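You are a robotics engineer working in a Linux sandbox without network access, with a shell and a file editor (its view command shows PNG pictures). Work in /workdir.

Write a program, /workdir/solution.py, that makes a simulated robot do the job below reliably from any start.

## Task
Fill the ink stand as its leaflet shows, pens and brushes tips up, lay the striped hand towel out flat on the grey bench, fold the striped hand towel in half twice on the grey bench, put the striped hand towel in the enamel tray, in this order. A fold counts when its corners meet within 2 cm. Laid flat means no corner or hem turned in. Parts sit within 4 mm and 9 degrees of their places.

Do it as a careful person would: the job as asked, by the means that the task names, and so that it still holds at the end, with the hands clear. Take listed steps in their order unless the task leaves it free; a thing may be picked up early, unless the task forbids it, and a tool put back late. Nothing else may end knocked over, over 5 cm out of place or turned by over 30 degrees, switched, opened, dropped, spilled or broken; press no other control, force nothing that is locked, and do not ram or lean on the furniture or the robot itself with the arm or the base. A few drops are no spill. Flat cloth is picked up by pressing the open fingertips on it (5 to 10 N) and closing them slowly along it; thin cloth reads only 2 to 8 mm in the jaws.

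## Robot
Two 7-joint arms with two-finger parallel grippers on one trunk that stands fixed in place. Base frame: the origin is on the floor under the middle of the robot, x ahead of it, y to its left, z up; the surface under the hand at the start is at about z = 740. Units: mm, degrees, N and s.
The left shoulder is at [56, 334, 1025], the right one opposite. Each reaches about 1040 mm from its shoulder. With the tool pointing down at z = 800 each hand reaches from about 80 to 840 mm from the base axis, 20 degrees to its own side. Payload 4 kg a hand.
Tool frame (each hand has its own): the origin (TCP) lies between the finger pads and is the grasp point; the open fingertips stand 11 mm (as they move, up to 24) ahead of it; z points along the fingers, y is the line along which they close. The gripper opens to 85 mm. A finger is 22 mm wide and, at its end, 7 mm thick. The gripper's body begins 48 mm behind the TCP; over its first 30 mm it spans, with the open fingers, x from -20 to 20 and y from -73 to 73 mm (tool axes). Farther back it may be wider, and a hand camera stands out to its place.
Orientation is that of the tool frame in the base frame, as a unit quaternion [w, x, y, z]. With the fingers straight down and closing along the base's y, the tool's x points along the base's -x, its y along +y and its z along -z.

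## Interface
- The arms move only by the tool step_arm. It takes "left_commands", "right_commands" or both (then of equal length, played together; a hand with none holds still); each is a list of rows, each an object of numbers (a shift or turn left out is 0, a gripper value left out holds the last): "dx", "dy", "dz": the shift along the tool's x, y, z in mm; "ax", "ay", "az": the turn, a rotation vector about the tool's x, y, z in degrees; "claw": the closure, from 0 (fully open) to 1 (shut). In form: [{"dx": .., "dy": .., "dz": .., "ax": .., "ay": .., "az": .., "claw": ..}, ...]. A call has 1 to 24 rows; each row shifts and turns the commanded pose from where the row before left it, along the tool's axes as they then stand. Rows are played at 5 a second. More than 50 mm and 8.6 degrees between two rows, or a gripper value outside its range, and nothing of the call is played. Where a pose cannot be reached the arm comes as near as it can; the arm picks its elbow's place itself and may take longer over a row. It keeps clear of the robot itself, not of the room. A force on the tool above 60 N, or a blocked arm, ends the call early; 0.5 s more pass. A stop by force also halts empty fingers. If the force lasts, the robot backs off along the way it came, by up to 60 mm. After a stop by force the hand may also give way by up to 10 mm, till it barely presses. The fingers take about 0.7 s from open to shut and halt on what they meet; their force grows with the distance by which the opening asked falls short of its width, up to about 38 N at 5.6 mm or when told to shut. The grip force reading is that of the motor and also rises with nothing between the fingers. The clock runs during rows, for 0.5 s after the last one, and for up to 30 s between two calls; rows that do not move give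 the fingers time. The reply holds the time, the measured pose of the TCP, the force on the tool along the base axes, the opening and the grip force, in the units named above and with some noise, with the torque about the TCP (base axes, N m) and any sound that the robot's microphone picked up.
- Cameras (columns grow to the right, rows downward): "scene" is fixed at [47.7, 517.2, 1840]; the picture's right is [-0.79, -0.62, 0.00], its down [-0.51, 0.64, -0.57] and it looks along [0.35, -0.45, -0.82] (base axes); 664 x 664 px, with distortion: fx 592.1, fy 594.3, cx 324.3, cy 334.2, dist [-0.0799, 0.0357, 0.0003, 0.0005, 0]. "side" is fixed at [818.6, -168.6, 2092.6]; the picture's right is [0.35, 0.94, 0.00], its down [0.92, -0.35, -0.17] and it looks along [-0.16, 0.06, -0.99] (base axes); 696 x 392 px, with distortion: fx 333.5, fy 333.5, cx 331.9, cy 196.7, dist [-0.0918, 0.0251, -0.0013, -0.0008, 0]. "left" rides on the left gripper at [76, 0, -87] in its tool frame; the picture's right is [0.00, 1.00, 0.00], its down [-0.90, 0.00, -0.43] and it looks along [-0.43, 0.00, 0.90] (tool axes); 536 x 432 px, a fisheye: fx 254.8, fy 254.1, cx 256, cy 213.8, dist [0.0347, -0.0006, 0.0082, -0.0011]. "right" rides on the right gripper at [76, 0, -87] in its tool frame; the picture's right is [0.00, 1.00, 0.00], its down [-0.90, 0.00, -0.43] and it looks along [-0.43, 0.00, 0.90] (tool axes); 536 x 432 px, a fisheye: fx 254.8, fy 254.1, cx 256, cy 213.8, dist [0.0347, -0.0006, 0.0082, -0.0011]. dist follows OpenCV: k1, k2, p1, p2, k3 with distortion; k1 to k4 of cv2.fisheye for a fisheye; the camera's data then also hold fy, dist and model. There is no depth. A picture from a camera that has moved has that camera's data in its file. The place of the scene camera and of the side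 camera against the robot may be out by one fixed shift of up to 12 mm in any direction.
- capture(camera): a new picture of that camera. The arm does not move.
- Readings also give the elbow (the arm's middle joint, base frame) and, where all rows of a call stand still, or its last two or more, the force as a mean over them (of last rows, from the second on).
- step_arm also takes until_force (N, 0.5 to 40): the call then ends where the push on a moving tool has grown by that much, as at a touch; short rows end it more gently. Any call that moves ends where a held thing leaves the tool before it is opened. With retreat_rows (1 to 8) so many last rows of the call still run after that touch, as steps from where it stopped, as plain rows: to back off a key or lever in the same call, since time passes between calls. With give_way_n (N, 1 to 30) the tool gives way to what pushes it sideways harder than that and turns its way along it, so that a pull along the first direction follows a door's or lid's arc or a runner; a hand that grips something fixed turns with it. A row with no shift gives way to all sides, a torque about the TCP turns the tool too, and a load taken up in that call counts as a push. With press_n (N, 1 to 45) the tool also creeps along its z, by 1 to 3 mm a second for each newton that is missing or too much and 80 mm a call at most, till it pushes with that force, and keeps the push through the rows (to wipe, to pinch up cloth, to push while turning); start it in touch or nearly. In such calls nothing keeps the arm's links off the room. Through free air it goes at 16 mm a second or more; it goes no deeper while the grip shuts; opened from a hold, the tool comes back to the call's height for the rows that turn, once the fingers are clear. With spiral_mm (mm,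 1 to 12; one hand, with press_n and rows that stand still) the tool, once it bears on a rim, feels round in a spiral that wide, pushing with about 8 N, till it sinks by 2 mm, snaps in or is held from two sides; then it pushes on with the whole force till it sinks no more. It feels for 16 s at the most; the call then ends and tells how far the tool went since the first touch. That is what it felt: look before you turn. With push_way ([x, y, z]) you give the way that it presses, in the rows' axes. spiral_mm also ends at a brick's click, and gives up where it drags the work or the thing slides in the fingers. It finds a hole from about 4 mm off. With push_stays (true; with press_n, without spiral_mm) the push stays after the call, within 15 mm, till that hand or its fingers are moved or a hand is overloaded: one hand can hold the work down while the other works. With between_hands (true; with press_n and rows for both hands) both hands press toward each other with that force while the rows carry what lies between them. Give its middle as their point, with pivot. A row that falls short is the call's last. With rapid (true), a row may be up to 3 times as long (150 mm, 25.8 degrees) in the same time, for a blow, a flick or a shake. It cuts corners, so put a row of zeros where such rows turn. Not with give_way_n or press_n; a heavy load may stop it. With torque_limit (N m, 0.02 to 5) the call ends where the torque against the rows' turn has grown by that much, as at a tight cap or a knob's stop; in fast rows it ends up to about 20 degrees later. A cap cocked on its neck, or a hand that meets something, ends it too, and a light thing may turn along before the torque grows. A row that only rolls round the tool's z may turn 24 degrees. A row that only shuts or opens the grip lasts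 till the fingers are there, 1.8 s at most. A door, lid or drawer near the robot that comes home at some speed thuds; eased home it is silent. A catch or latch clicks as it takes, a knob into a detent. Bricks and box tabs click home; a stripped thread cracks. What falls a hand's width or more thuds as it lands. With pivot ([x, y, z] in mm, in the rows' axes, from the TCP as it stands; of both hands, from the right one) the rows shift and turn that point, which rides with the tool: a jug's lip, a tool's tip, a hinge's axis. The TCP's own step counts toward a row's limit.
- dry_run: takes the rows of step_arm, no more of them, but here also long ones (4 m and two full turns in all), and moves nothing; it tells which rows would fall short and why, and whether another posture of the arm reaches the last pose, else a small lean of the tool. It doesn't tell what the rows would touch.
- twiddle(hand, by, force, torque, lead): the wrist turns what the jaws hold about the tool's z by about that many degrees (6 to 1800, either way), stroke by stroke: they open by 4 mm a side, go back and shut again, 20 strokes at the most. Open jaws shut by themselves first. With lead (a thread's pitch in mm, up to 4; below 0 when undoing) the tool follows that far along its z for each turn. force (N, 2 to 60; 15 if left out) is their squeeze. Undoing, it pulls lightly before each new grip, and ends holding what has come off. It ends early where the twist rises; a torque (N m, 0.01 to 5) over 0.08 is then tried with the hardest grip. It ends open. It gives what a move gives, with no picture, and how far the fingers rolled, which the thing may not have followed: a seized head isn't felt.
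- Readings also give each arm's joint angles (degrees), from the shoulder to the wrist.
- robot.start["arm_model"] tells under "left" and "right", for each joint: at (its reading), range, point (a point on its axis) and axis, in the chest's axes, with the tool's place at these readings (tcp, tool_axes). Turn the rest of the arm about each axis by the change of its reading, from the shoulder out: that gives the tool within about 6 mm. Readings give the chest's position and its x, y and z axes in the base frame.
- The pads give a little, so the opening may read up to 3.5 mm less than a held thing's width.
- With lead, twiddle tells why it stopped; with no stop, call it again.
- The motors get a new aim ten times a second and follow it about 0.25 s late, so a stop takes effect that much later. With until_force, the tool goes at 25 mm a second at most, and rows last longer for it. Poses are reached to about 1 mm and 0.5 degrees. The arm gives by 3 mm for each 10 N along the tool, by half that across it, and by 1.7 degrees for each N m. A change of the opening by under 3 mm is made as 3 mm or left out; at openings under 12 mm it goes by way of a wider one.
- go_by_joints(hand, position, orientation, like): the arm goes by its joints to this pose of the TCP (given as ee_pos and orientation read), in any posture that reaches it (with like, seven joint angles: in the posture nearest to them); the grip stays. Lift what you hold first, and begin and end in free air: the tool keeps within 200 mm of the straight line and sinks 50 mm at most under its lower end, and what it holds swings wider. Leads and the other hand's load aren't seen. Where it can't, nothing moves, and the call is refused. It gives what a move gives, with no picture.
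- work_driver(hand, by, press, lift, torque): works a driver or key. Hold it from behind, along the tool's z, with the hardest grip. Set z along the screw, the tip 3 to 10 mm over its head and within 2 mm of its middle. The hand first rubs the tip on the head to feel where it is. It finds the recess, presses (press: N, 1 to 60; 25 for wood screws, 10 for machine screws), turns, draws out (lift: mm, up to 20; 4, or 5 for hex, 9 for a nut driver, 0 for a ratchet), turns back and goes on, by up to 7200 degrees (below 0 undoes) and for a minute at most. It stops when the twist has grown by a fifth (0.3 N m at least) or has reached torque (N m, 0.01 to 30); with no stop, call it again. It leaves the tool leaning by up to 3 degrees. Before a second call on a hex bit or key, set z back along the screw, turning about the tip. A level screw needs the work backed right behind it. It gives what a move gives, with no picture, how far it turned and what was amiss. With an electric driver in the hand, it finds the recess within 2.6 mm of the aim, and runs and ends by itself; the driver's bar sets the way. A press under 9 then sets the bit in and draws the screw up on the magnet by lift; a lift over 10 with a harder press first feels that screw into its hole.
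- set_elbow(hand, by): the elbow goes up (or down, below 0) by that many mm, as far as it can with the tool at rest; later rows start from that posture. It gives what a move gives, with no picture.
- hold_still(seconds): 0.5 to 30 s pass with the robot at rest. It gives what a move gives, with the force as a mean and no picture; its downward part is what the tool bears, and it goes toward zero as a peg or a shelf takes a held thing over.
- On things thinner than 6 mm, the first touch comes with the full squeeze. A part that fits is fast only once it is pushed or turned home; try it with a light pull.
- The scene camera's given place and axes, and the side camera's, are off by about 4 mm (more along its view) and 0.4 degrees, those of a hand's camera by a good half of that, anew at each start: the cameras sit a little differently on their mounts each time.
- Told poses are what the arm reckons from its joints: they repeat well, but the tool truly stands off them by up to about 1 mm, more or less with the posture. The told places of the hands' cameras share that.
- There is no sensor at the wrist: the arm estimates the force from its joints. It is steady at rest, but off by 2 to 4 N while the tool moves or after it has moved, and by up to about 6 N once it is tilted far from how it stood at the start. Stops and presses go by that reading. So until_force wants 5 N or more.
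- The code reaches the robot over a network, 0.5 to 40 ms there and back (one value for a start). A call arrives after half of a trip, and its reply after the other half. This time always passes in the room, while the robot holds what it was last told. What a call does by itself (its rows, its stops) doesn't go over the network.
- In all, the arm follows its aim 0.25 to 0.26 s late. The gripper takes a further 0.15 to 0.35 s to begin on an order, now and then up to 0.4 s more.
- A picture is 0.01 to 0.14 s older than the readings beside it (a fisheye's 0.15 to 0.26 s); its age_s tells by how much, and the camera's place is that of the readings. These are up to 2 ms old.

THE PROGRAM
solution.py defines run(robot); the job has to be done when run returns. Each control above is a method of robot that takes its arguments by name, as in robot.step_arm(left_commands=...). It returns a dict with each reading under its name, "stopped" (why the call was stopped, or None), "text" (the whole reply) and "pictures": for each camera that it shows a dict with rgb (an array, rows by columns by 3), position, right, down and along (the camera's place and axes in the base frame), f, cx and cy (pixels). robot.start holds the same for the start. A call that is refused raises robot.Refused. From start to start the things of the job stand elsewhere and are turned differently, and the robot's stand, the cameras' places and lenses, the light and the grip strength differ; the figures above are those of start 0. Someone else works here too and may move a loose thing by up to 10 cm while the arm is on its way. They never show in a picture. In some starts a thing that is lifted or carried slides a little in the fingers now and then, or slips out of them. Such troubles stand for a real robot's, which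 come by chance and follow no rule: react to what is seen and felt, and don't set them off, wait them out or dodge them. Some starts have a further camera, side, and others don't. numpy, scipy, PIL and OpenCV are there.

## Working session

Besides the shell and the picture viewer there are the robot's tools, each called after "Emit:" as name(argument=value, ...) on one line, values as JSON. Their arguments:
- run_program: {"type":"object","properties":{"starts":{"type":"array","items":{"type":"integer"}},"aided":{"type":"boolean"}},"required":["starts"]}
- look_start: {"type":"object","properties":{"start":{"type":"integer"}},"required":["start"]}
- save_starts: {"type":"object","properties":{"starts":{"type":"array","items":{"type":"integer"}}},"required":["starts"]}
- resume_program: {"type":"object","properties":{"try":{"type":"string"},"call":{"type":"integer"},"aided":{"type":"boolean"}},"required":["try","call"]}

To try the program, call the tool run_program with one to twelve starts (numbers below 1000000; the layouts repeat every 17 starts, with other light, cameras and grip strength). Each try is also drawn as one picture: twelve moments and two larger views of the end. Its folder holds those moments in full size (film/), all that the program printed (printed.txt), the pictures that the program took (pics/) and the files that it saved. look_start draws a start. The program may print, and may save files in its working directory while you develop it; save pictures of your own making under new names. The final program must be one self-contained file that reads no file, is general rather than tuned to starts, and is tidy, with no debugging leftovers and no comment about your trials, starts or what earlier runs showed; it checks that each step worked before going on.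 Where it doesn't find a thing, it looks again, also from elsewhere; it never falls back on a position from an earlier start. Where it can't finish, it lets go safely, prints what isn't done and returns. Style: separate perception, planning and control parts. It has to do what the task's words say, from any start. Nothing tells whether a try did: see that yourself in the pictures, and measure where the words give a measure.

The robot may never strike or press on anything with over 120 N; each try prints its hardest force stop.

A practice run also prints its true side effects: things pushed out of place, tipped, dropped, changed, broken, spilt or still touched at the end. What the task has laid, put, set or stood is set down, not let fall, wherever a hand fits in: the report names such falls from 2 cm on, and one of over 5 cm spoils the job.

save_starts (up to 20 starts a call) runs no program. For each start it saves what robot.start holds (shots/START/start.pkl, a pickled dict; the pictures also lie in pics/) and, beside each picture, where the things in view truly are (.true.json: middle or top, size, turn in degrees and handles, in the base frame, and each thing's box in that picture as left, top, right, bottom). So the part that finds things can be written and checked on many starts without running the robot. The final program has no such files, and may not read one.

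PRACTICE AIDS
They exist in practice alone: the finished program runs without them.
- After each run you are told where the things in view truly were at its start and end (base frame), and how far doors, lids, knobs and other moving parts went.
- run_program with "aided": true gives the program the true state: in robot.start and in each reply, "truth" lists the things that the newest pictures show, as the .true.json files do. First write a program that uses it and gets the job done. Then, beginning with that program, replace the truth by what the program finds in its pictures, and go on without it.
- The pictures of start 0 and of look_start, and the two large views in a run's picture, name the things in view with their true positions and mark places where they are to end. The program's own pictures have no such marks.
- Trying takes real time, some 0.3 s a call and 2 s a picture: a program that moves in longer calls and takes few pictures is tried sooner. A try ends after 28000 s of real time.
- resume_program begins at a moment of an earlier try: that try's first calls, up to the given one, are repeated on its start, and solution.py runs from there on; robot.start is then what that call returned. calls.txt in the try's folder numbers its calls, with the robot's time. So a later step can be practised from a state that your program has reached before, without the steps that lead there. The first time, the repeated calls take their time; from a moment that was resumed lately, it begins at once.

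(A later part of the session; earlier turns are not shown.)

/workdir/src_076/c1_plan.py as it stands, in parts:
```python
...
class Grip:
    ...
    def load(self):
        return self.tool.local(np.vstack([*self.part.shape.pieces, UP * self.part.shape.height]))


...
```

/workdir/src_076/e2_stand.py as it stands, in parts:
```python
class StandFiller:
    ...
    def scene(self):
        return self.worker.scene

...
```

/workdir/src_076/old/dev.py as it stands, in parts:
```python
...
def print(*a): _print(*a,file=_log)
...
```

View /workdir/v/pk.png

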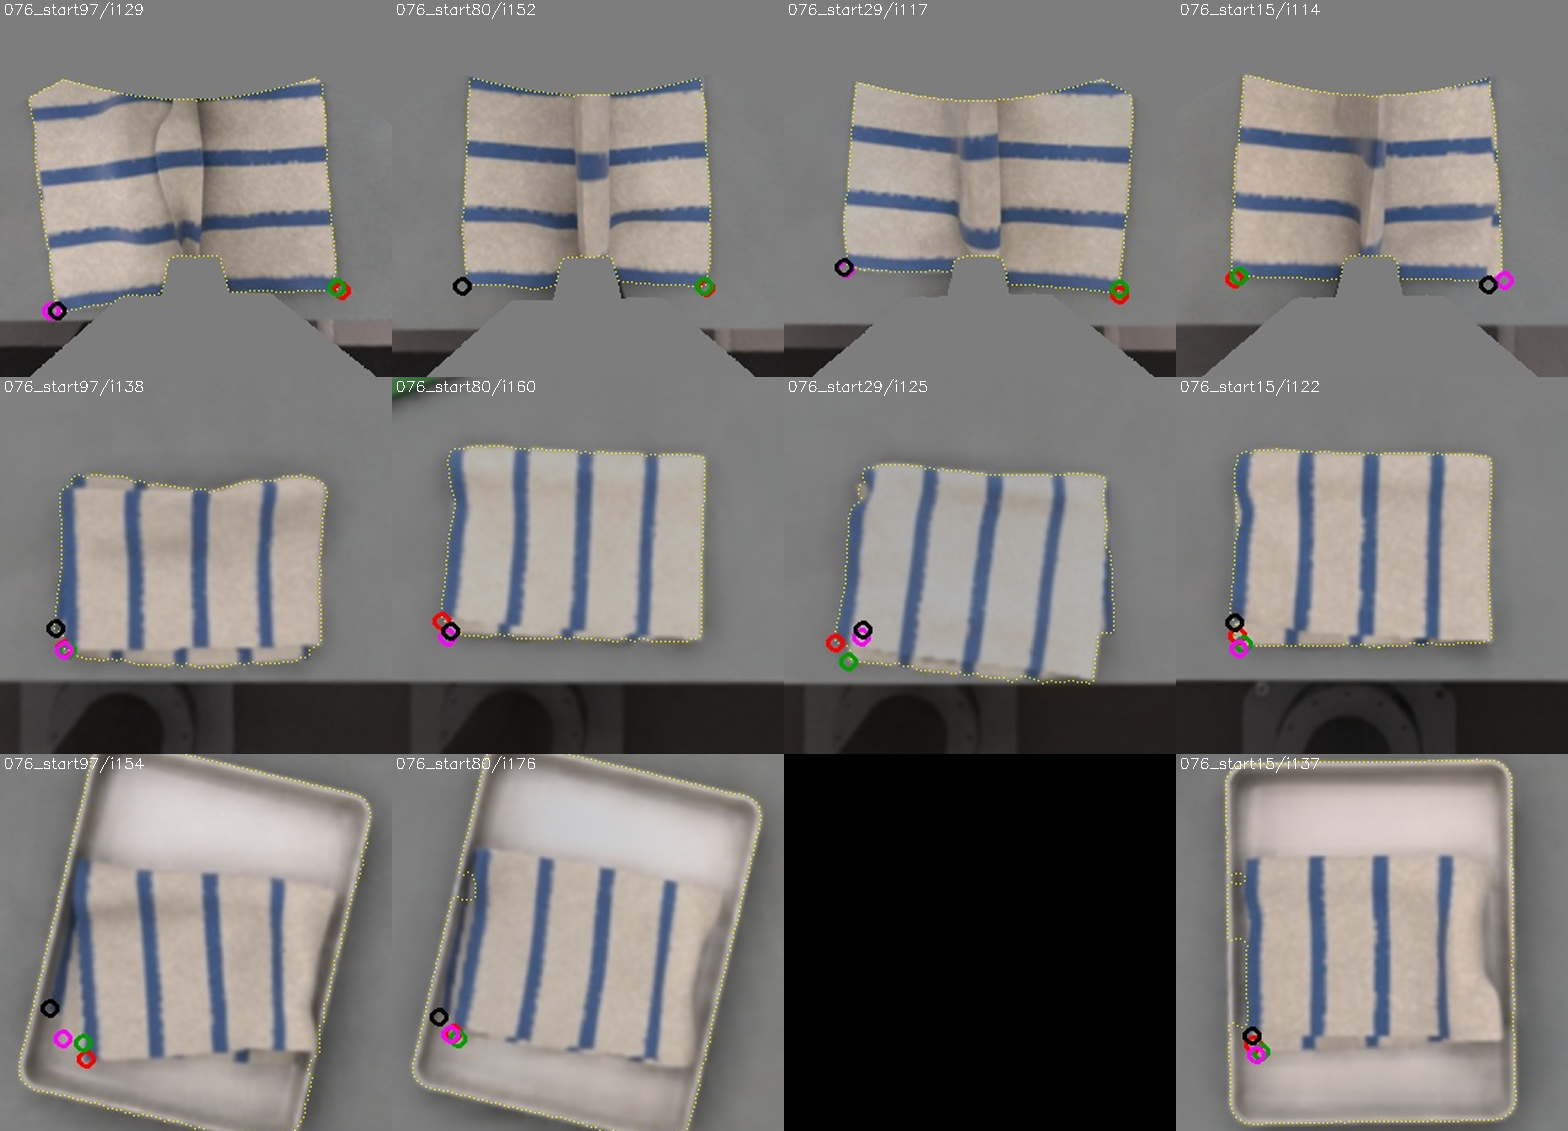

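```bash
cd /workdir; for st in 15 151 29 80 12 63 83 97 79; do echo "== $st"; awk '/fold seen area 0.[45]/{f=1} /wings/{if(f)exit} f' runs/076_start$st/log.txt | grep 'press_n' | cut -c1-130 | sed "s/{'press_n': 9.0}//; s/  */ /g" | head -8; done; python3 - <<'E'
import pickle,glob
for s in range(17):
    import json
    for f in glob.glob('/workdir/shots/%d/pics/*scene.true.json'%s):
        T=json.load(open(f)); T=T if isinstance(T,list) else T.get('things',T)
        t=[t for t in T if t['name'].startswith('striped')]
        if t: print(s,{k:v for k,v in t[0].items() if k not in('box','own_corners','centre','name')}) if s in (0,12,15) else None
E
```

```text
== 15
 #102 t212 R 7 [490.1 -34.9 755. ] w79.7 g3 F [ 1.1 -0.3 7.7] 
 #103 t221 R 12 [491.7 -35.1 766.1] w4.7 g5 F [ 0. -0.8 9.3] 
 #110 t237 L 7 [336.6 -35.5 754.6] w80.0 g3 F [-2.1 -0.5 7.9] 
 #111 t248 L 12 [337. -36. 766.4] w7.1 g6 F [-1.2 -1.6 8.3] 
== 151
 #104 t219 R 7 [492.7 -37.1 755. ] w80.0 g5 F [-3.1 0.2 10.7] 
 #105 t227 R 12 [494.9 -37. 766.3] w5.3 g8 F [-1.4 -0.7 8.8] 
 #112 t242 L 7 [336.2 -36.6 758.1] w78.4 g0 F [-0.7 -0.7 2.8] 
 #113 t251 L 12 [337.4 -38. 766.4] w6.9 g11 F [-2.2 -0.1 9.6] 
== 29
 #107 t228 R 7 [ 438.2 -142.7 755.2] w79.4 g4 F [-0.4 -1.5 8.6] 
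 #108 t236 R 12 [ 440.4 -140.9 766.8] w3.5 g9 F [1.2 1.2 9.3] 
 #113 t247 L 7 [ 283.5 -146.8 754.8] w79.7 g5 F [-0.5 0.4 9.2] 
 #114 t254 L 12 [ 284.7 -146.8 766.4] w4.5 g40 F [-0.2 1.3 9.6] 
== 80
 #140 t300 R 7 [ 443.4 -136.9 755.2] w79.5 g4 F [ 2.5 -2.5 7.8] 
 #141 t311 R 12 [ 445.3 -137. 766.1] w5.2 g4 F [ 1. -1.3 7.9] 
 #148 t327 L 7 [ 287.9 -138.6 756.3] w78.8 g1 F [-0.6 0.1 4.9] 
 #149 t336 L 12 [ 289.2 -140.5 767. ] w7.2 g5 F [0.1 0.2 9.1] 
== 12
 #111 t233 L 7 [ 272.5 -158.6 755.6] w79.2 g4 F [-0.1 -1.2 9. ] 
 #111 t233 R 7 [ 430. -155.3 755.7] w78.8 g3 F [-0.4 -0.9 7.9] 
 #112 t241 L 12 [ 274.2 -158. 767.1] w5.6 g6 F [2.4 1.9 8.7] 
 #112 t241 R 12 [ 431.8 -154.9 766.4] w6.8 g13 F [ 0.1 -0.7 10.5] 
== 63
 #139 t303 L 7 [ 286.8 -142.7 756.2] w79.2 g1 F [ 0.5 -0.4 6.5] 
 #139 t303 R 7 [ 442.2 -139.9 754.8] w79.2 g4 F [-0.1 -2.5 8.9] 
 #140 t313 L 12 [ 287.9 -142.8 767.1] w6.3 g6 F [-0.8 0.8 8.7] 
 #140 t313 R 12 [ 442.8 -139.7 765.7] w3.1 g32 F [-1.5 -2.8 9.1] 
== 83
 #107 t232 L 7 [336.6 -39.3 755.5] w79.6 g5 F [0.3 0.9 9.8] 
 #107 t232 R 7 [489.3 -40.5 755.4] w79.6 g2 F [0.9 1.1 7.1] 
 #108 t242 L 12 [338. -37.7 766.8] w10.9 g19 F [ 1. 1.1 10. ] 
 #108 t242 R 12 [490.9 -39.8 766.2] w5.1 g4 F [0.3 1.9 8.9] 
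 #111 t245 L 3 [336.5 -38.1 768.2] w10.5 g19 F [ 2.6 -1.2 6.5] {'press_n': 7.0} 
 #112 t247 L 5 [336.6 -38. 764.6] w44.5 g0 F [ 1.3 -0.4 5.1] {'press_n': 7.0} 
 #116 t255 L 7 [337.4 -39. 764.2] w45.2 g2 F [-1.4 0.1 9.5] 
 #117 t259 L 6 [337.5 -38.5 766.6] w3.9 g22 F [0.7 1.6 9.4] 
== 97
 #124 t264 L 7 [ 279. -152.9 758.8] w70.0 g5 F [-0.1 0.9 14. ] 
 #124 t264 R 7 [ 433.4 -147.3 755.1] w79.6 g4 F [-1.8 0.2 7.1] 
 #125 t266 L 12 [ 279.5 -152.8 759.8] w68.4 g1 F [ 1.8 -1.2 1.5] in row 2 (right hand): the held thing left th
 #125 t266 R 12 [ 434.1 -148.4 759.2] w67.6 g3 F [-1.2 -2.1 4.5] in row 2 (right hand): the held thing left th
 #126 t274 L 10 [ 280.5 -155.7 766.8] w7.2 g15 F [ 1.5 -0.6 8.1] 
 #126 t274 R 10 [ 434.8 -145.7 766.1] w4.4 g7 F [-0.6 -1.6 9.2] 
== 79
 #134 t301 L 7 [ 240.7 -103.3 755.9] w78.7 g2 F [0.1 0.4 8.5] 
 #134 t301 R 7 [ 392.5 -103.1 756.2] w79.7 g4 F [-0.3 -0.6 8.8] 
 #135 t314 L 12 [ 241.3 -103.7 766.8] w6.4 g10 F [1.6 0.3 9.1] 
 #135 t314 R 12 [ 393.1 -102.1 766.9] w2.9 g41 F [-1.3 -0.4 9.3] 
0 {'corners': [[378.0, -187.0, 748.0], [540.0, -206.0, 741.0], [554.0, -129.0, 753.0], [446.0, -28.0, 753.0]], 'top_z': 813.0, 'lies_open': 0.27}
12 {'corners': [[358.0, -126.0, 748.0], [503.0, -235.0, 742.0], [546.0, -75.0, 767.0], [442.0, -15.0, 750.0]], 'top_z': 797.0, 'lies_open': 0.33}
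15 {'corners': [[463.0, -127.0, 748.0], [620.0, -167.0, 778.0], [630.0, -69.0, 767.0], [540.0, 18.0, 746.0]], 'top_z': 798.0, 'lies_open': 0.26}
```

```bash
cd /workdir; for r in '06[0-2]' 073 076; do python3 k24.py "runs/${r}_*" | cut -c1-150 | tail -16 | grep -v '^lat\|^long'; done; grep -n 'middle_crease(flat' runs/073_start12/solution.py runs/076_start12/solution.py
```

```text
062_start151  stripe   0.6 hem  -0.5 seen shear   0.5 | mid off near -3.3 far -0.8 | top-bottom left [0. 6. 0.] right [1. 8. 2.] 
062_start29   stripe  -0.1 hem   0.1 seen shear  -0.1 | mid off near -0.4 far -1.0 | top-bottom left [2. 0. 1.] right [0. 1. 4.] 
062_start45   stripe  -0.4 hem  -0.2 seen shear  -0.9 | mid off near -0.8 far -2.6 | top-bottom left [2. 2. 0.] right [5. 4. 5.] 
062_start62   stripe   0.3 hem  -0.1 seen shear   0.4 | mid off near  2.1 far  3.3 | top-bottom left [4. 8. 0.] right [-1.  4.  2.] 
062_start63   stripe   0.0 hem  -0.1 seen shear   0.2 | mid off near  0.1 far  0.3 | top-bottom left [ 2. -2.  2.] right [0. 0. 5.] 
062_start79   stripe  -0.1 hem   0.1 seen shear  -1.2 | mid off near -1.7 far -2.2 | top-bottom left [-1.  1.  6.] right [2. 3. 2.] 
062_start80   stripe  -0.2 hem   0.2 seen shear  -0.6 | mid off near -2.3 far -3.0 | top-bottom left [3. 1. 2.] right [-2. -2.  2.] 
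062_start83   stripe  -0.6 hem   0.0 seen shear  -1.3 | mid off near -0.3 far -3.1 | top-bottom left [-2.  4.  1.] right [0. 2. 0.] 
062_start97   stripe  -0.5 hem   0.5 seen shear  -0.1 | mid off near -1.3 far -3.5 | top-bottom left [ 1. -1.  2.] right [1. 1. 9.] 
26 [-0.1 -0.  -0.2 -1.2 -1.4  1.3  1.8  0.6  2.6] [0.4 0.2 0.6 2.2 2.8 1.7 2.2 1.4 2.3]
   by seen [0.5 2.3] 2.0
   by seen [1.1 0.6] 1.0
   by seen [0.6 1.1] 0.9
073_start12   stripe   0.3 hem  -0.4 seen shear   0.8 | mid off near  2.4 far  3.8 | top-bottom left [2. 3. 1.] right [-2.  3.  3.] 
073_start151  stripe  -0.5 hem   0.1 seen shear  -1.2 | mid off near -0.8 far -2.9 | top-bottom left [0. 1. 1.] right [2. 2. 2.] 
073_start45   stripe  -2.9 hem  -0.4 seen shear   0.5 | mid off near  4.9 far -7.6 | top-bottom left [12. -7. 12.] right [-1.  1.  2.] 
073_start63   stripe  -0.1 hem  -0.0 seen shear   0.1 | mid off near  0.1 far -0.5 | top-bottom left [4. 1. 2.] right [1. 3. 3.] 
073_start79   stripe   0.2 hem  -0.0 seen shear   0.3 | mid off near -1.7 far -0.9 | top-bottom left [-1.  4.  1.] right [3. 2. 2.] 
073_start80   stripe   0.3 hem   0.2 seen shear   0.2 | mid off near -2.4 far -1.0 | top-bottom left [0. 0. 2.] right [0. 2. 3.] 
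6 [-0.4 -0.1  0.1  0.4 -1.5  2.8  0.3  0.5  2.2] [1.1 0.2 0.6 2.5 3.4 4.4 3.5 1.7 0.7]
   by seen [-0.2  1.3] 2.0
   by seen [2.  0.9] 2.4
   by seen [0.4 1.6] 1.9
076_start12   stripe  -0.2 hem   0.1 seen shear  -0.3 | mid off near  2.7 far  1.6 | top-bottom left [1. 2. 1.] right [0. 1. 5.] 
076_start15   stripe   0.1 hem   0.2 seen shear  -0.8 | mid off near -2.9 far -2.6 | top-bottom left [-1.  2.  1.] right [2. 5. 2.] 
076_start151  stripe  -0.1 hem  -0.1 seen shear  -0.8 | mid off near -1.4 far -1.9 | top-bottom left [-1.  2.  1.] right [4. 4. 2.] 
076_start29   stripe  -0.3 hem   0.0 seen shear  -0.3 | mid off near  0.4 far -1.2 | top-bottom left [3. 1. 1.] right [-1.  1.  3.] 
076_start63   stripe   0.2 hem  -0.4 seen shear   0.6 | mid off near -0.4 far  0.7 | top-bottom left [3. 5. 0.] right [1. 5. 2.] 
076_start79   stripe   0.2 hem   0.2 seen shear   0.1 | mid off near -1.6 far -0.8 | top-bottom left [4. 3. 1.] right [3. 6. 1.] 
076_start80   stripe  -0.2 hem   0.4 seen shear  -0.0 | mid off near -1.5 far -2.3 | top-bottom left [1. 0. 2.] right [0. 1. 2.] 
076_start83   stripe  -0.3 hem  -0.1 seen shear  -1.3 | mid off near -0.5 far -2.0 | top-bottom left [-1.  3.  2.] right [2. 3. 2.] 
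076_start97   stripe  -1.0 hem   0.2 seen shear  -1.1 | mid off near -0.0 far -4.6 | top-bottom left [ 0. -2.  1.] right [ 1. -1.  4.] 
9 [-0.2  0.1 -0.4 -0.6 -1.4  1.   1.8  1.3  2.8] [0.4 0.2 0.6 1.5 1.7 1.8 1.9 1.5 2.2]
   by seen [1.4 2.9] 1.8
   by seen [1.6 0.5] 1.0
   by seen [0.9 1.6] 0.8
runs/073_start12/solution.py:2720:        crease, span = middle_crease(flat, (0.0, 0.0), -0.3), TOWEL_WIDTH - 2 * HEM_OFFSET
runs/076_start12/solution.py:2744:        crease, span = middle_crease(flat, (0.0, 0.0), -0.3), TOWEL_WIDTH - 2 * HEM_OFFSET
```

```bash
cd /workdir; ls src; wc -l src/*.py; cat src/e3_towel.py
```

```text
a_head.py
b1_view.py
b2_things.py
b3_scene.py
b4_towel.py
c0_arm.py
c1_plan.py
c2_towel.py
cam.py
d_hands.py
e1_work.py
e2_stand.py
e3_towel.py
e4_job.py
kin.py
old
x1.py
x10.py
x2.py
x3.py
x4.py
x5.py
x6.py
x7.py
x8.py
x9.py
y1.py
y10.py
y11.py
y2.py
y3.py
y4.py
y5.py
y6.py
y7.py
y8.py
y9.py
z_log.py
   102 src/a_head.py
   202 src/b1_view.py
   435 src/b2_things.py
   113 src/b3_scene.py
   289 src/b4_towel.py
   128 src/c0_arm.py
   313 src/c1_plan.py
   300 src/c2_towel.py
    20 src/cam.py
   106 src/d_hands.py
   125 src/e1_work.py
   281 src/e2_stand.py
   457 src/e3_towel.py
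    27 src/e4_job.py
    15 src/kin.py
    36 src/x1.py
    25 src/x10.py
    21 src/x2.py
    30 src/x3.py
    24 src/x4.py
    23 src/x5.py
    25 src/x6.py
    25 src/x7.py
    35 src/x8.py
    27 src/x9.py
    29 src/y1.py
    14 src/y10.py
    27 src/y11.py
     9 src/y2.py
     6 src/y3.py
    15 src/y4.py
    27 src/y5.py
    10 src/y6.py
    50 src/y7.py
    52 src/y8.py
    24 src/y9.py
   102 src/z_log.py
  3549 total

class TowelWork:
    """Looking at the towel and taking hold of it, for the three steps that handle it."""

    def __init__(self, worker):
        self.worker, self.hands = worker, worker.hands
        self.holds, self.misses = {}, 0
        worker.survey()
        self.settle()

    @property
    def scene(self):
        return self.worker.scene

    def settle(self):
        """Choose where the towel is to lie, from the latest survey."""
        self.solid = Relief(self.scene, towel=False)
        self.place = flat_place(self.solid, self.scene)
        self.edge = level_frame((self.scene.front, self.place.point[1]), BENCH_Z, 0.0)

    def find(self):
        """The towel and its free corners. Where it does not show, the whole bench is looked over again."""
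        for aside in (0.0, 45.0, -45.0, 0.0):
            middle = self.scene.towel_middle()
            if middle is not None:
                cloth, corners = self.inspect("right", middle if distance(middle, self.place.point) > 70.0 else self.place.point[:2])
                if cloth.area > 0.15 * TOWEL_LENGTH * TOWEL_WIDTH:
                    return cloth, corners
            if self.scene.tray is not None:
                self.fetch_from_tray()
            self.worker.survey(aside)
            self.settle()
        raise Unfinished("the towel was not found on the bench")

    def look_down(self, point):
        return self.worker.look_down("right", point, 345.0, Relief(self.scene), facing=0.0, tilts=(8.0, 20.0)) or self.worker.look("right")

    def look_in_tray(self):
        middle = self.scene.tray.point
        return Cloth(self.look_down(middle), self.scene, middle[:2], TRAY_FLOOR + 8.0, tray=True)

    def fetch_from_tray(self):
        """If the towel lies in the tray, lift it back onto the bench."""
        def route(hold):
            return [hold.tool.shifted(UP * 150.0), *raise_route(hold, self.place, hold.tool)]

        cloth, tray = self.look_in_tray(), self.scene.tray
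        spots = cloth.plan.xy[cloth.stripes() & cloth.plan.inside(footprint(tray, TRAY_SIZE - 90.0))]
        if len(spots) > 200:
            holds = self.plain_holds("right", spots[np.linalg.norm(spots - spots.mean(0), axis=1).argmin()])
            if holds and self.take(holds, route):
                self.carry(route)
            self.give_up_holds()

    def inspect(self, hand, middle):
        """The towel and its free corners, from two looks."""
        cloths = []
        if not self.holds:
            self.worker.make_way_for(hand, Relief(self.scene))
        for aside in (70.0, -20.0):
            pose = viewpoint(hand, self.solid, middle + [0.0, aside * SIDE[hand]], 345.0, 0.0, tilts=(8.0, 20.0))
            if pose is not None:
                self.worker.reach(hand, pose, Relief(self.scene), opening=85.0)
            cloths.append(Cloth(self.worker.look(hand), self.scene, middle))
        corners = [seen_twice(first, second, corner) for first, second in zip(cloths, cloths[::-1]) for corner in first.corners()]
        corners.sort(key=lambda corner: -corner.score)
        corners = [corner for index, corner in enumerate(corners) if all(distance(corner.point, other.point) > 15.0 for other in corners[:index])]
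        self.scene.towel_seen(cloths[-1])
        note("inspect", hand, cloths[-1], corners)
        return cloths[-1], corners

    def easiest(self, holds, route_for):
        """Of several holds for one hand, the one that strains the arm least on the route to come."""
        def strain(hold):
            path = path_through(hold.hand, [hold.tool, hold.tool, *route_for(hold)])
            return max(-2.0, self.hands.arms[hold.hand].best_posture(self.hands.joints(hold.hand), path, self.solid.wall)[1])

        return min(holds, key=strain) if len(holds) > 1 else holds[0]

    def choose(self, choices, route_for):
        """The easiest hold at the first place that has any; where pinches keep missing, at the next places in turn."""
        choices = [holds for holds in choices if holds]
        return self.easiest(choices[self.misses // 2 % len(choices)], route_for) if choices else None

    def corner_holds(self, hand, corner):
        return corner_holds(hand, corner, self.solid, self.scene, other_way=self.misses % 2 == 1)

    def plain_holds(self, hand, point):
        return plain_holds(hand, point, self.solid, self.scene)

    def holding(self, hand):
        return hand in self.holds and self.worker.has_cloth(hand)

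    def take(self, holds, route_for):
        """Pinch the towel with one hand or both; tell whether all have hold."""
        hands, relief = self.hands, Relief(self.scene)
        if len(holds) == 1 and not self.holds:
            self.worker.make_way_for(holds[0].hand, relief)
        for hold in sorted(holds, key=lambda hold: hold.hand != "right"):
            above = hold.tool.shifted(UP * (35.0 if hold.corner else 75.0))
            if not self.worker.reach(hold.hand, above, relief, opening=hold.opening, then=[hold.tool, *route_for(hold)]):
                self.misses += 2
                return False
        held = self.worker.pinch({hold.hand: hold.tool for hold in holds}, holds[0].opening, {hold.hand: hold.shift for hold in holds}, holds[0].layered)
        self.holds.update({hold.hand: hold for hold in holds})
        self.misses = 0 if held else self.misses + 1
        note("took", {hold.hand: (hands.opening(hold.hand), hold.corner and (hold.corner.free, kind_of(hold.corner)[1] * SIDE[hold.hand])) for hold in holds})
        return held

    def carry(self, route_for, step=25.0, **options):
        """Take every holding hand along its route; tell whether they all got there with the towel."""
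        stopped = self.hands.follow({hand: route_for(hold) for hand, hold in self.holds.items()}, step=step, **options)
        self.scene.towel_moved(self.place)
        return stopped is None and all(map(self.holding, self.holds))

    def shake(self, swing):
        """Loosen the folds of the hanging towel."""
        aim = dict(self.hands.aim)
        return self.carry(lambda hold: [aim[hold.hand].shifted(np.multiply(swing, share)) for share in (1, -1, 1, -1, 1, -1, 0, 0)], 140.0, rapid=True)

    def let_go(self, *hands):
        if hands:
            self.hands.stay(hands, 2, opening=30.0)
            self.hands.follow({hand: [self.hands.aim[hand].shifted(UP * 60.0 - self.hands.aim[hand].axes[:, 2] * 30.0)] for hand in hands}, step=25.0)
        for hand in hands:
            del self.holds[hand]

    def spread_ridge(self, hands, opening):
        if hands:
            self.worker.unpinch(hands, opening)
        for hand in hands:
            del self.holds[hand]

    def give_up_holds(self):
        """Whatever still hangs from the hands is first laid in the middle of its place."""
        hands, place = self.hands, self.place
        for _ in range(3):
            self.let_go(*[hand for hand in self.holds if not self.holding(hand)])
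            tips = [tip_of(hands.aim[hand]) for hand in self.holds]
            if all(tip[2] < BENCH_Z + 42.0 and tip[0] > self.scene.front + 10.0 for tip in tips):
                break
            if len(tips) == 2:
                span = distance(*tips) - 15.0
                self.carry(lambda hold: [*diagonal_route(hold, place, span, True), hold.pose(place, 100.0, span / 2, 20.0)])
                continue
            self.worker.make_way_for(next(iter(self.holds)), Relief(self.scene))
            drawn_out = tips[0][2] < BENCH_Z + 70.0 and tips[0][0] > self.scene.front + 30.0
            self.carry(lambda hold: ([] if drawn_out else raise_route(hold, place, hands.aim[hold.hand]) + draw_route(hold, place))
                       + [hold.pose(place, 20.0, 150.0, 18.0, (10.0, 0.0))])
        self.let_go(*self.holds)


class Spreader:
    """The second step: find the two corners of a long hem, let the towel hang from them and lay it out."""

    def __init__(self, work):
        self.work, self.hands = work, work.hands

    def run(self):
        """The frame of the towel once it lies flat on the bench."""
        work, tried, laid_anew, pair = self.work, [], 0, None
        for _ in range(36):
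            cloth, corners = work.find()
            frame, found = open_frame(cloth, corners)
            note("open", frame, list(found), frame and cloth.shear(frame))
            if frame is not None:
                flat = lies_flat(cloth, frame, found, 16.0 if laid_anew < 2 else 26.0)
                if self.touch_up(cloth, frame, found, flat, tried):
                    continue
                if flat:
                    return frame
                corners = hem_to_lay_anew(cloth, frame, found, better=laid_anew % 3 == (2 if cloth.area > 0.93 * TOWEL_LENGTH * TOWEL_WIDTH else 0))
                laid_anew += 1
            tried = []
            pair = self.long_pair(corners, 160.0) if frame is not None or pair is None else None
            if pair is None:
                pair = self.work_from_one_corner(cloth, corners)
                work.give_up_holds()
            if pair is not None and work.take(pair, self.spread_route):
                span = self.stretch()
                if span is not None and not self.lay_over_edge(span):
                    self.lay_drawn_out(span)
            work.give_up_holds()
        raise Unfinished("the towel is not laid out flat")

    def touch_up(self, cloth, frame, found, flat, tried):
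        """Do one thing that the open towel needs and that is not yet among those `tried`; tell whether there was any."""
        work = self.work
        outline, wanted = (footprint(each, (TOWEL_WIDTH, TOWEL_LENGTH)) for each in (frame, work.place))
        off = np.linalg.norm(outline - wanted, axis=1).max()
        if tried.count("slide") < 3 and off < 170.0 and (outline[:, 0].min() < work.scene.front + 2.0 or off > (45.0 if flat else 25.0)):
            tried.append("slide")
            self.slide(frame, work.place.shifted([3.0, 0.0, 0.0]))
        elif len(found) > 2 and abs(cloth.shear(frame)) > 0.6 and "square" not in tried:
            tried.append("square")
            self.pull_square(frame, cloth.shear(frame))
        else:
            return False
        return True

    def spread_route(self, hold):
        return [hang_pose(hold, self.work.place, LONG_SPAN), *edge_route(hold, self.work.edge, LONG_SPAN)]

    def long_pair(self, corners, least):
        """Holds for both hands on two corners at least so far apart, whose long hems point at each other."""
        work, pairs, corners = self.work, [], clear_corners(corners)
        for left in corners:
            for right in corners:
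                across = left.point - right.point
                skew = max(angle_between(right.long, across), angle_between(left.long, -across))
                if left.striped != right.striped and least < np.linalg.norm(across) < TOWEL_LENGTH + 12.0 and across[1] > 0.5 * abs(across[0]) and skew < 60.0:
                    pairs.append((0.01 * skew - left.score - right.score, left, right))
        for _, left, right in sorted(pairs, key=lambda pair: pair[0]):
            holds = [work.corner_holds(hand, corner) for hand, corner in zip(HANDS, (left, right))]
            if all(holds):
                pair = [work.easiest(choices, self.spread_route) for choices in holds]
                if hands_apart(pair[0].tool, pair[1].tool) > 35.0:
                    return pair
        return None

    def work_from_one_corner(self, cloth, corners):
        """The right hand keeps one corner while the left tries others. Drawn out, the towel ends in a corner;
        stretched between those two and laid down, it shows the other two. If a whole long hem shows, return holds on that."""
        work, place = self.work, self.work.place

        def route(hold):
            return raise_route(hold, place, hold.tool) + draw_route(hold, place) + self.spread_route(hold)

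        choices = [work.corner_holds("right", corner) for corner in sorted(clear_corners(corners), key=lambda corner: -corner_merit(corner))]
        anchor = work.choose(choices + [work.plain_holds("right", point) for point in cloth.tips()], route)
        if anchor is None or not work.take([anchor], route) or not self.draw_out() or self.hands.opening("right") > 4.5:
            return None
        diagonal_end, laid_out = None, False
        for _ in range(4):
            cloth, corners = work.inspect("left", place.point[:2])
            pair = self.long_pair(corners, TOWEL_LENGTH - 25.0) if laid_out else None
            second = self.second_hold(anchor, diagonal_end, cloth, corners)
            if pair is not None or second is None:
                return pair
            if not work.take([second], self.spread_route):
                work.let_go(*work.holds.keys() & {"left"})
                continue
            span = self.stretch()
            if span is None or self.lay_over_edge(span):
                break
            laid_out = span > LONG_SPAN - 55.0
            if laid_out and (not self.lay_drawn_out(span) or span < LONG_SPAN + 35.0):
                break
            diagonal_end = tip_of(self.hands.aim["left"]) if laid_out else None
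            work.let_go("left")
            if not laid_out and not self.draw_out():
                break
        return None

    def draw_out(self):
        """Let the towel hang from the right hand, shake it and trail it out on the bench; tell whether the hand still has it."""
        work = self.work
        work.worker.make_way_for("right", Relief(work.scene))
        return (work.carry(lambda hold: raise_route(hold, work.place, self.hands.aim["right"]), 30.0) and work.shake([0.0, 45.0, 40.0])
                and work.carry(lambda hold: draw_route(hold, work.place), 30.0))

    def second_hold(self, anchor, diagonal_end, cloth, corners):
        """A hold for the left hand on the other corner of the held hem, or else on the far end of the towel."""
        work, held = self.work, self.hands.aim["right"]
        corners, tips = second_places(anchor.corner, tip_of(held), diagonal_end, corners, cloth.tips())
        choices = [work.corner_holds("left", corner) for corner in corners] + [work.plain_holds("left", point) for point in tips]
        return work.choose([[hold for hold in holds if hands_apart(hold.tool, held) > 35.0] for holds in choices], self.spread_route)

    def stretch(self):
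        """Lift the towel, pull it taut and shake it; the span between the hands, or None."""
        work, hands, place = self.work, self.hands, self.work.place
        span = np.clip(distance(hands.aim["left"].point, hands.aim["right"].point) - 25.0, 235.0, 370.0)
        if not work.carry(lambda hold: [hang_pose(hold, place, span)]):
            return None
        hands.rest()
        work.carry(lambda hold: [hang_pose(hold, place, 435.0)], 5.0, until_force=6.0)
        span = distance(tip_of(hands.pose("left")), tip_of(hands.pose("right"))) - 6.0
        note("stretched", span)
        if all(map(work.holding, HANDS)) and work.carry(lambda hold: [hang_pose(hold, place, span - 35.0)]) and work.shake([50.0, 0.0, 35.0]):
            note("shaken")
            return span
        return None

    def lay_over_edge(self, span):
        """If the hands hold a long hem, lay the towel out; tell whether they did.

        A pinched hem stays turned in. Let go over the bench's edge it falls open; the towel is slid back later.
        """
        work = self.work
        if not -55.0 < span - LONG_SPAN < 35.0 or not work.carry(lambda hold: edge_route(hold, work.edge, span)[:-1]):
            return False
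        if not self.trails_open() or not work.carry(lambda hold: edge_route(hold, work.edge, span)[-1:]):
            return False
        self.hands.stay(HANDS, 4, opening=34.0)
        self.hands.follow({hand: [self.hands.aim[hand].shifted(UP * 50.0)] for hand in HANDS}, step=20.0)
        work.holds.clear()
        note("released")
        return True

    def lay_drawn_out(self, span):
        """Lay down what the hands hold so that the other corners show, the one next to the right hand's on top."""
        work, corner = self.work, self.work.holds["right"].corner
        away = corner is None or kind_of(corner)[1] < 0
        return work.carry(lambda hold: [hang_pose(hold, work.place, span - 10.0), *diagonal_route(hold, work.place, span, away)])

    def trails_open(self):
        """Whether the whole lower hem trails far behind the hands, so that the towel will stay on the bench when let go."""
        for hand in HANDS:
            tip = tip_of(self.hands.aim[hand])[:2]
            cloth = Cloth(self.work.worker.look(hand), self.work.scene, tip + [60.0, -100.0 * SIDE[hand]])
            note("trail", hand, cloth, cloth.trail(tip, SIDE[hand]) >= 124.0, [int(cloth.trail(tip, SIDE[hand]))])
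            if cloth.trail(tip, SIDE[hand]) < 124.0:
                return False
        return True

    def drag(self, moves):
        """Press the closed fingertips of both hands on the towel and move each from a start to a goal."""
        work, hands = self.work, self.hands
        poses = {hand: sliding_poses(hand, *moves[hand], facing_and_lean(hand, hands.aim[hand].axes)[0], work.solid) for hand in HANDS}
        for hand in HANDS[::-1]:
            if poses[hand] is None or not work.worker.reach(hand, poses[hand][0].shifted(UP * 25.0), work.solid, opening=0.0, then=poses[hand]):
                return
        hands.follow({hand: poses[hand][:1] for hand in HANDS}, until_force=8.0)
        hands.stay(HANDS, 4, press_n=6.0)
        hands.follow({hand: [hands.aim[hand].shifted(end.point - start.point)] for hand, (start, end) in poses.items()}, step=10.0, press_n=6.0)
        hands.follow({hand: [hands.aim[hand].shifted(UP * 40.0)] for hand in HANDS}, step=20.0)
        hands.forget_press(HANDS)
        note("slid")

    def slide(self, frame, goal):
        """Draw the open towel by its far corners from one frame to another."""
        self.drag({hand: [corner_of(each, 1, SIDE[hand]).inside(48.0, 45.0) for each in (frame, goal)] for hand in HANDS})

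    def pull_square(self, frame, shear):
        """Draw the ends of the shorter diagonal apart: the halves of a sheared towel would miss each other."""
        ends = {hand: corner_of(frame, -np.sign(shear) * SIDE[hand], SIDE[hand]).inside(40.0, 30.0) for hand in HANDS}
        pull = 4.0 + 3.6 * min(abs(shear), 4.0)
        self.drag({hand: [end, end + unit(end - frame.point[:2]) * pull] for hand, end in ends.items()})


class Folder:
    """The last two steps. A fold is made by lifting the towel at its middle line and laying it down again."""

    def __init__(self, work):
        self.work, self.hands = work, work.hands

    def run(self, flat, spread):
        """Tell whether the towel lies in the tray, folded twice. It is put there only if its corners lie within `spread` of each other."""
        solid = self.work.solid
        crease, span = middle_crease(flat, (0.0, 0.0), -0.3), TOWEL_WIDTH - 2 * HEM_OFFSET
        half = self.fold(crease, crease_holds(crease, span, False, solid), span, TOWEL_LENGTH / 2, 63.0)
        if half is None or not half.measures((TOWEL_WIDTH, TOWEL_LENGTH / 2), (11.0, 9.0)):
            return False
        crease, span = middle_crease(half.frame, (1.0, -1.5), 0.2), half.depth - 2 * HEM_OFFSET
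        packet = self.fold(crease, crease_holds(crease, span, True, solid), span, TOWEL_WIDTH / 2, 46.0)
        if packet is None or not packet.measures((TOWEL_LENGTH / 2, TOWEL_WIDTH / 2), (20.0, 20.0)):
            return False
        note("fold spread", corner_spread(packet.cloth))
        return corner_spread(packet.cloth) < spread and self.put_in_tray(packet)

    def fold(self, crease, holds, span, depth, sink):
        """The hands turn the towel in the air, so that it ends with the new crease away from the robot. Return its outline, or None."""
        work, edge, ridge = self.work, self.work.edge, 0.45 * holds[1].opening - 5.8
        plan = best_drape([Drape(crease, edge.shifted([depth - ridge + ahead, 0.0, 0.0]), span - 2.0, ridge, depth - ridge, lean, edge, sink)
                           for lean in (40.0, 34.0, 28.0, 22.0, 15.0) for ahead in (20.0, 8.0)], holds, work.solid)
        note("fold plan", [hold.tilt for hold in holds], plan.lean, plan.end, plan.spare(holds, work.solid))
        if not (self.take_layers if holds[0].layered else self.take_ridge)(holds, plan.route):
            return None
        if not any(work.carry(plan.lift_route, step) for step in (20.0, 8.0)) or not work.carry(plan.lay_route, 20.0):
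            return None
        note("fold laid", plan.lean)
        self.hands.stay(HANDS, 2, opening=plan.OPENING)
        self.hands.follow({hand: plan.retreat(hold) for hand, hold in work.holds.items()}, step=15.0)
        work.holds.clear()
        return self.outline(plan.end.place([ridge - 4.0 - depth / 2, 0.0, 0.0]))

    def take_layers(self, holds, route_for):
        """Loose layers may slip on each other when they are gathered. Then the left hand spreads its end of the ridge and gathers it anew."""
        work, (left, right) = self.work, holds
        if TENT_HEIGHT:
            if not (self.take_ridge([right], route_for) and work.carry(lambda hold: [hold.tool.shifted(UP * TENT_HEIGHT)], 12.0)):
                return False
            holds = [left]
        for _ in range(3):
            if not self.take_ridge(holds, route_for):
                return False
            tip, along = tip_of(self.hands.aim["left"])[:2], heading(right.tool.point - left.tool.point)
            cloth = Cloth(work.worker.look("left"), work.scene, tip)
            wings = [cloth.reach(tip, along + side * np.array([70.0, 76.0, 82.0])) for side in (1, -1)]
            note("wings", cloth, np.array(wings), tip)
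            if max(wings) < (TOWEL_WIDTH - left.opening) / 2 + 14.0:
                return True
            work.spread_ridge(["left"], left.opening)
            holds = [left]
        work.spread_ridge(["right"], right.opening)
        return False

    def take_ridge(self, holds, route_for):
        """A pinch that missed or jammed is made anew, a jammed one on the ridge as it stands. If that keeps failing, the ridge is spread out again."""
        work, opening = self.work, holds[0].opening
        for _ in range(4):
            work.take(holds, route_for)
            if any(hold.hand not in work.holds for hold in holds):
                break
            holds = [hold for hold in holds if not hold.thickness[0] < self.hands.opening(hold.hand) < hold.thickness[1]]
            if not holds:
                return True
            anew = HEM_OPENING if all(work.holding(hold.hand) for hold in holds) else opening
            holds = [hold.again(anew) for hold in holds]
            work.spread_ridge([hold.hand for hold in holds], anew)
        work.spread_ridge(list(work.holds), opening)
        return False

    def outline(self, middle):
        """The folded towel as it lies about `middle`."""
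        cloth = Cloth(self.work.look_down(middle), self.work.scene, middle[:2], BENCH_Z + 5.0)
        self.work.scene.towel_seen(cloth)
        folded = Folded.of(cloth)
        note("fold seen", cloth, folded and folded.frame, folded and folded.breadth, folded and folded.depth, folded and 100 * folded.filled)
        return folded

    def look_at_tray(self):
        """Update the tray's frame from a look at it, or else from a survey."""
        work = self.work
        for aside in (0.0, 45.0, -45.0):
            tray = work.scene.tray
            if tray is not None:
                tray = find_tray(Plan.around([work.look_down(tray.point)], tray.point, 250.0, BENCH_Z + 20.0, 2.0))
            if tray is not None:
                work.scene.tray = tray
                return
            work.worker.survey(aside)
        if work.scene.tray is None:
            raise Unfinished("the enamel tray was not found")

    def put_in_tray(self, packet):
        """The folded towel is pinched at one end and drawn into the tray."""
        work = self.work
        self.look_at_tray()
        tray, hold = work.scene.tray, packet_hold(packet)
        route = tray_route(hold, tray)
        if not self.take_ridge([hold], lambda _: route) or not work.carry(lambda _: route, 15.0):
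            return False
        note("fold dragged")
        self.set_down(route[-1])
        work.scene.towel = None
        cloth = work.look_in_tray()
        note("fold seen", cloth, "in tray", tray, lies_in_tray(cloth, tray), np.array(cloth.plan.rectangle(cloth.stripes())[2:]) if cloth.stripes().any() else 0)
        return lies_in_tray(cloth, tray)

    def set_down(self, tool):
        """Open the right hand so that only its outer finger moves, and lift it off."""
        hands, openings = self.hands, np.linspace(16.0, 30.0, 3)
        poses = [tool.shifted(tool.axes[:, 1] * (width - 10.0) / 2) for width in openings]
        hands.play({"right": poses}, openings)
        hands.move("right", poses[-1].shifted(UP * 60.0), step=20.0)
        self.work.holds.clear()
```

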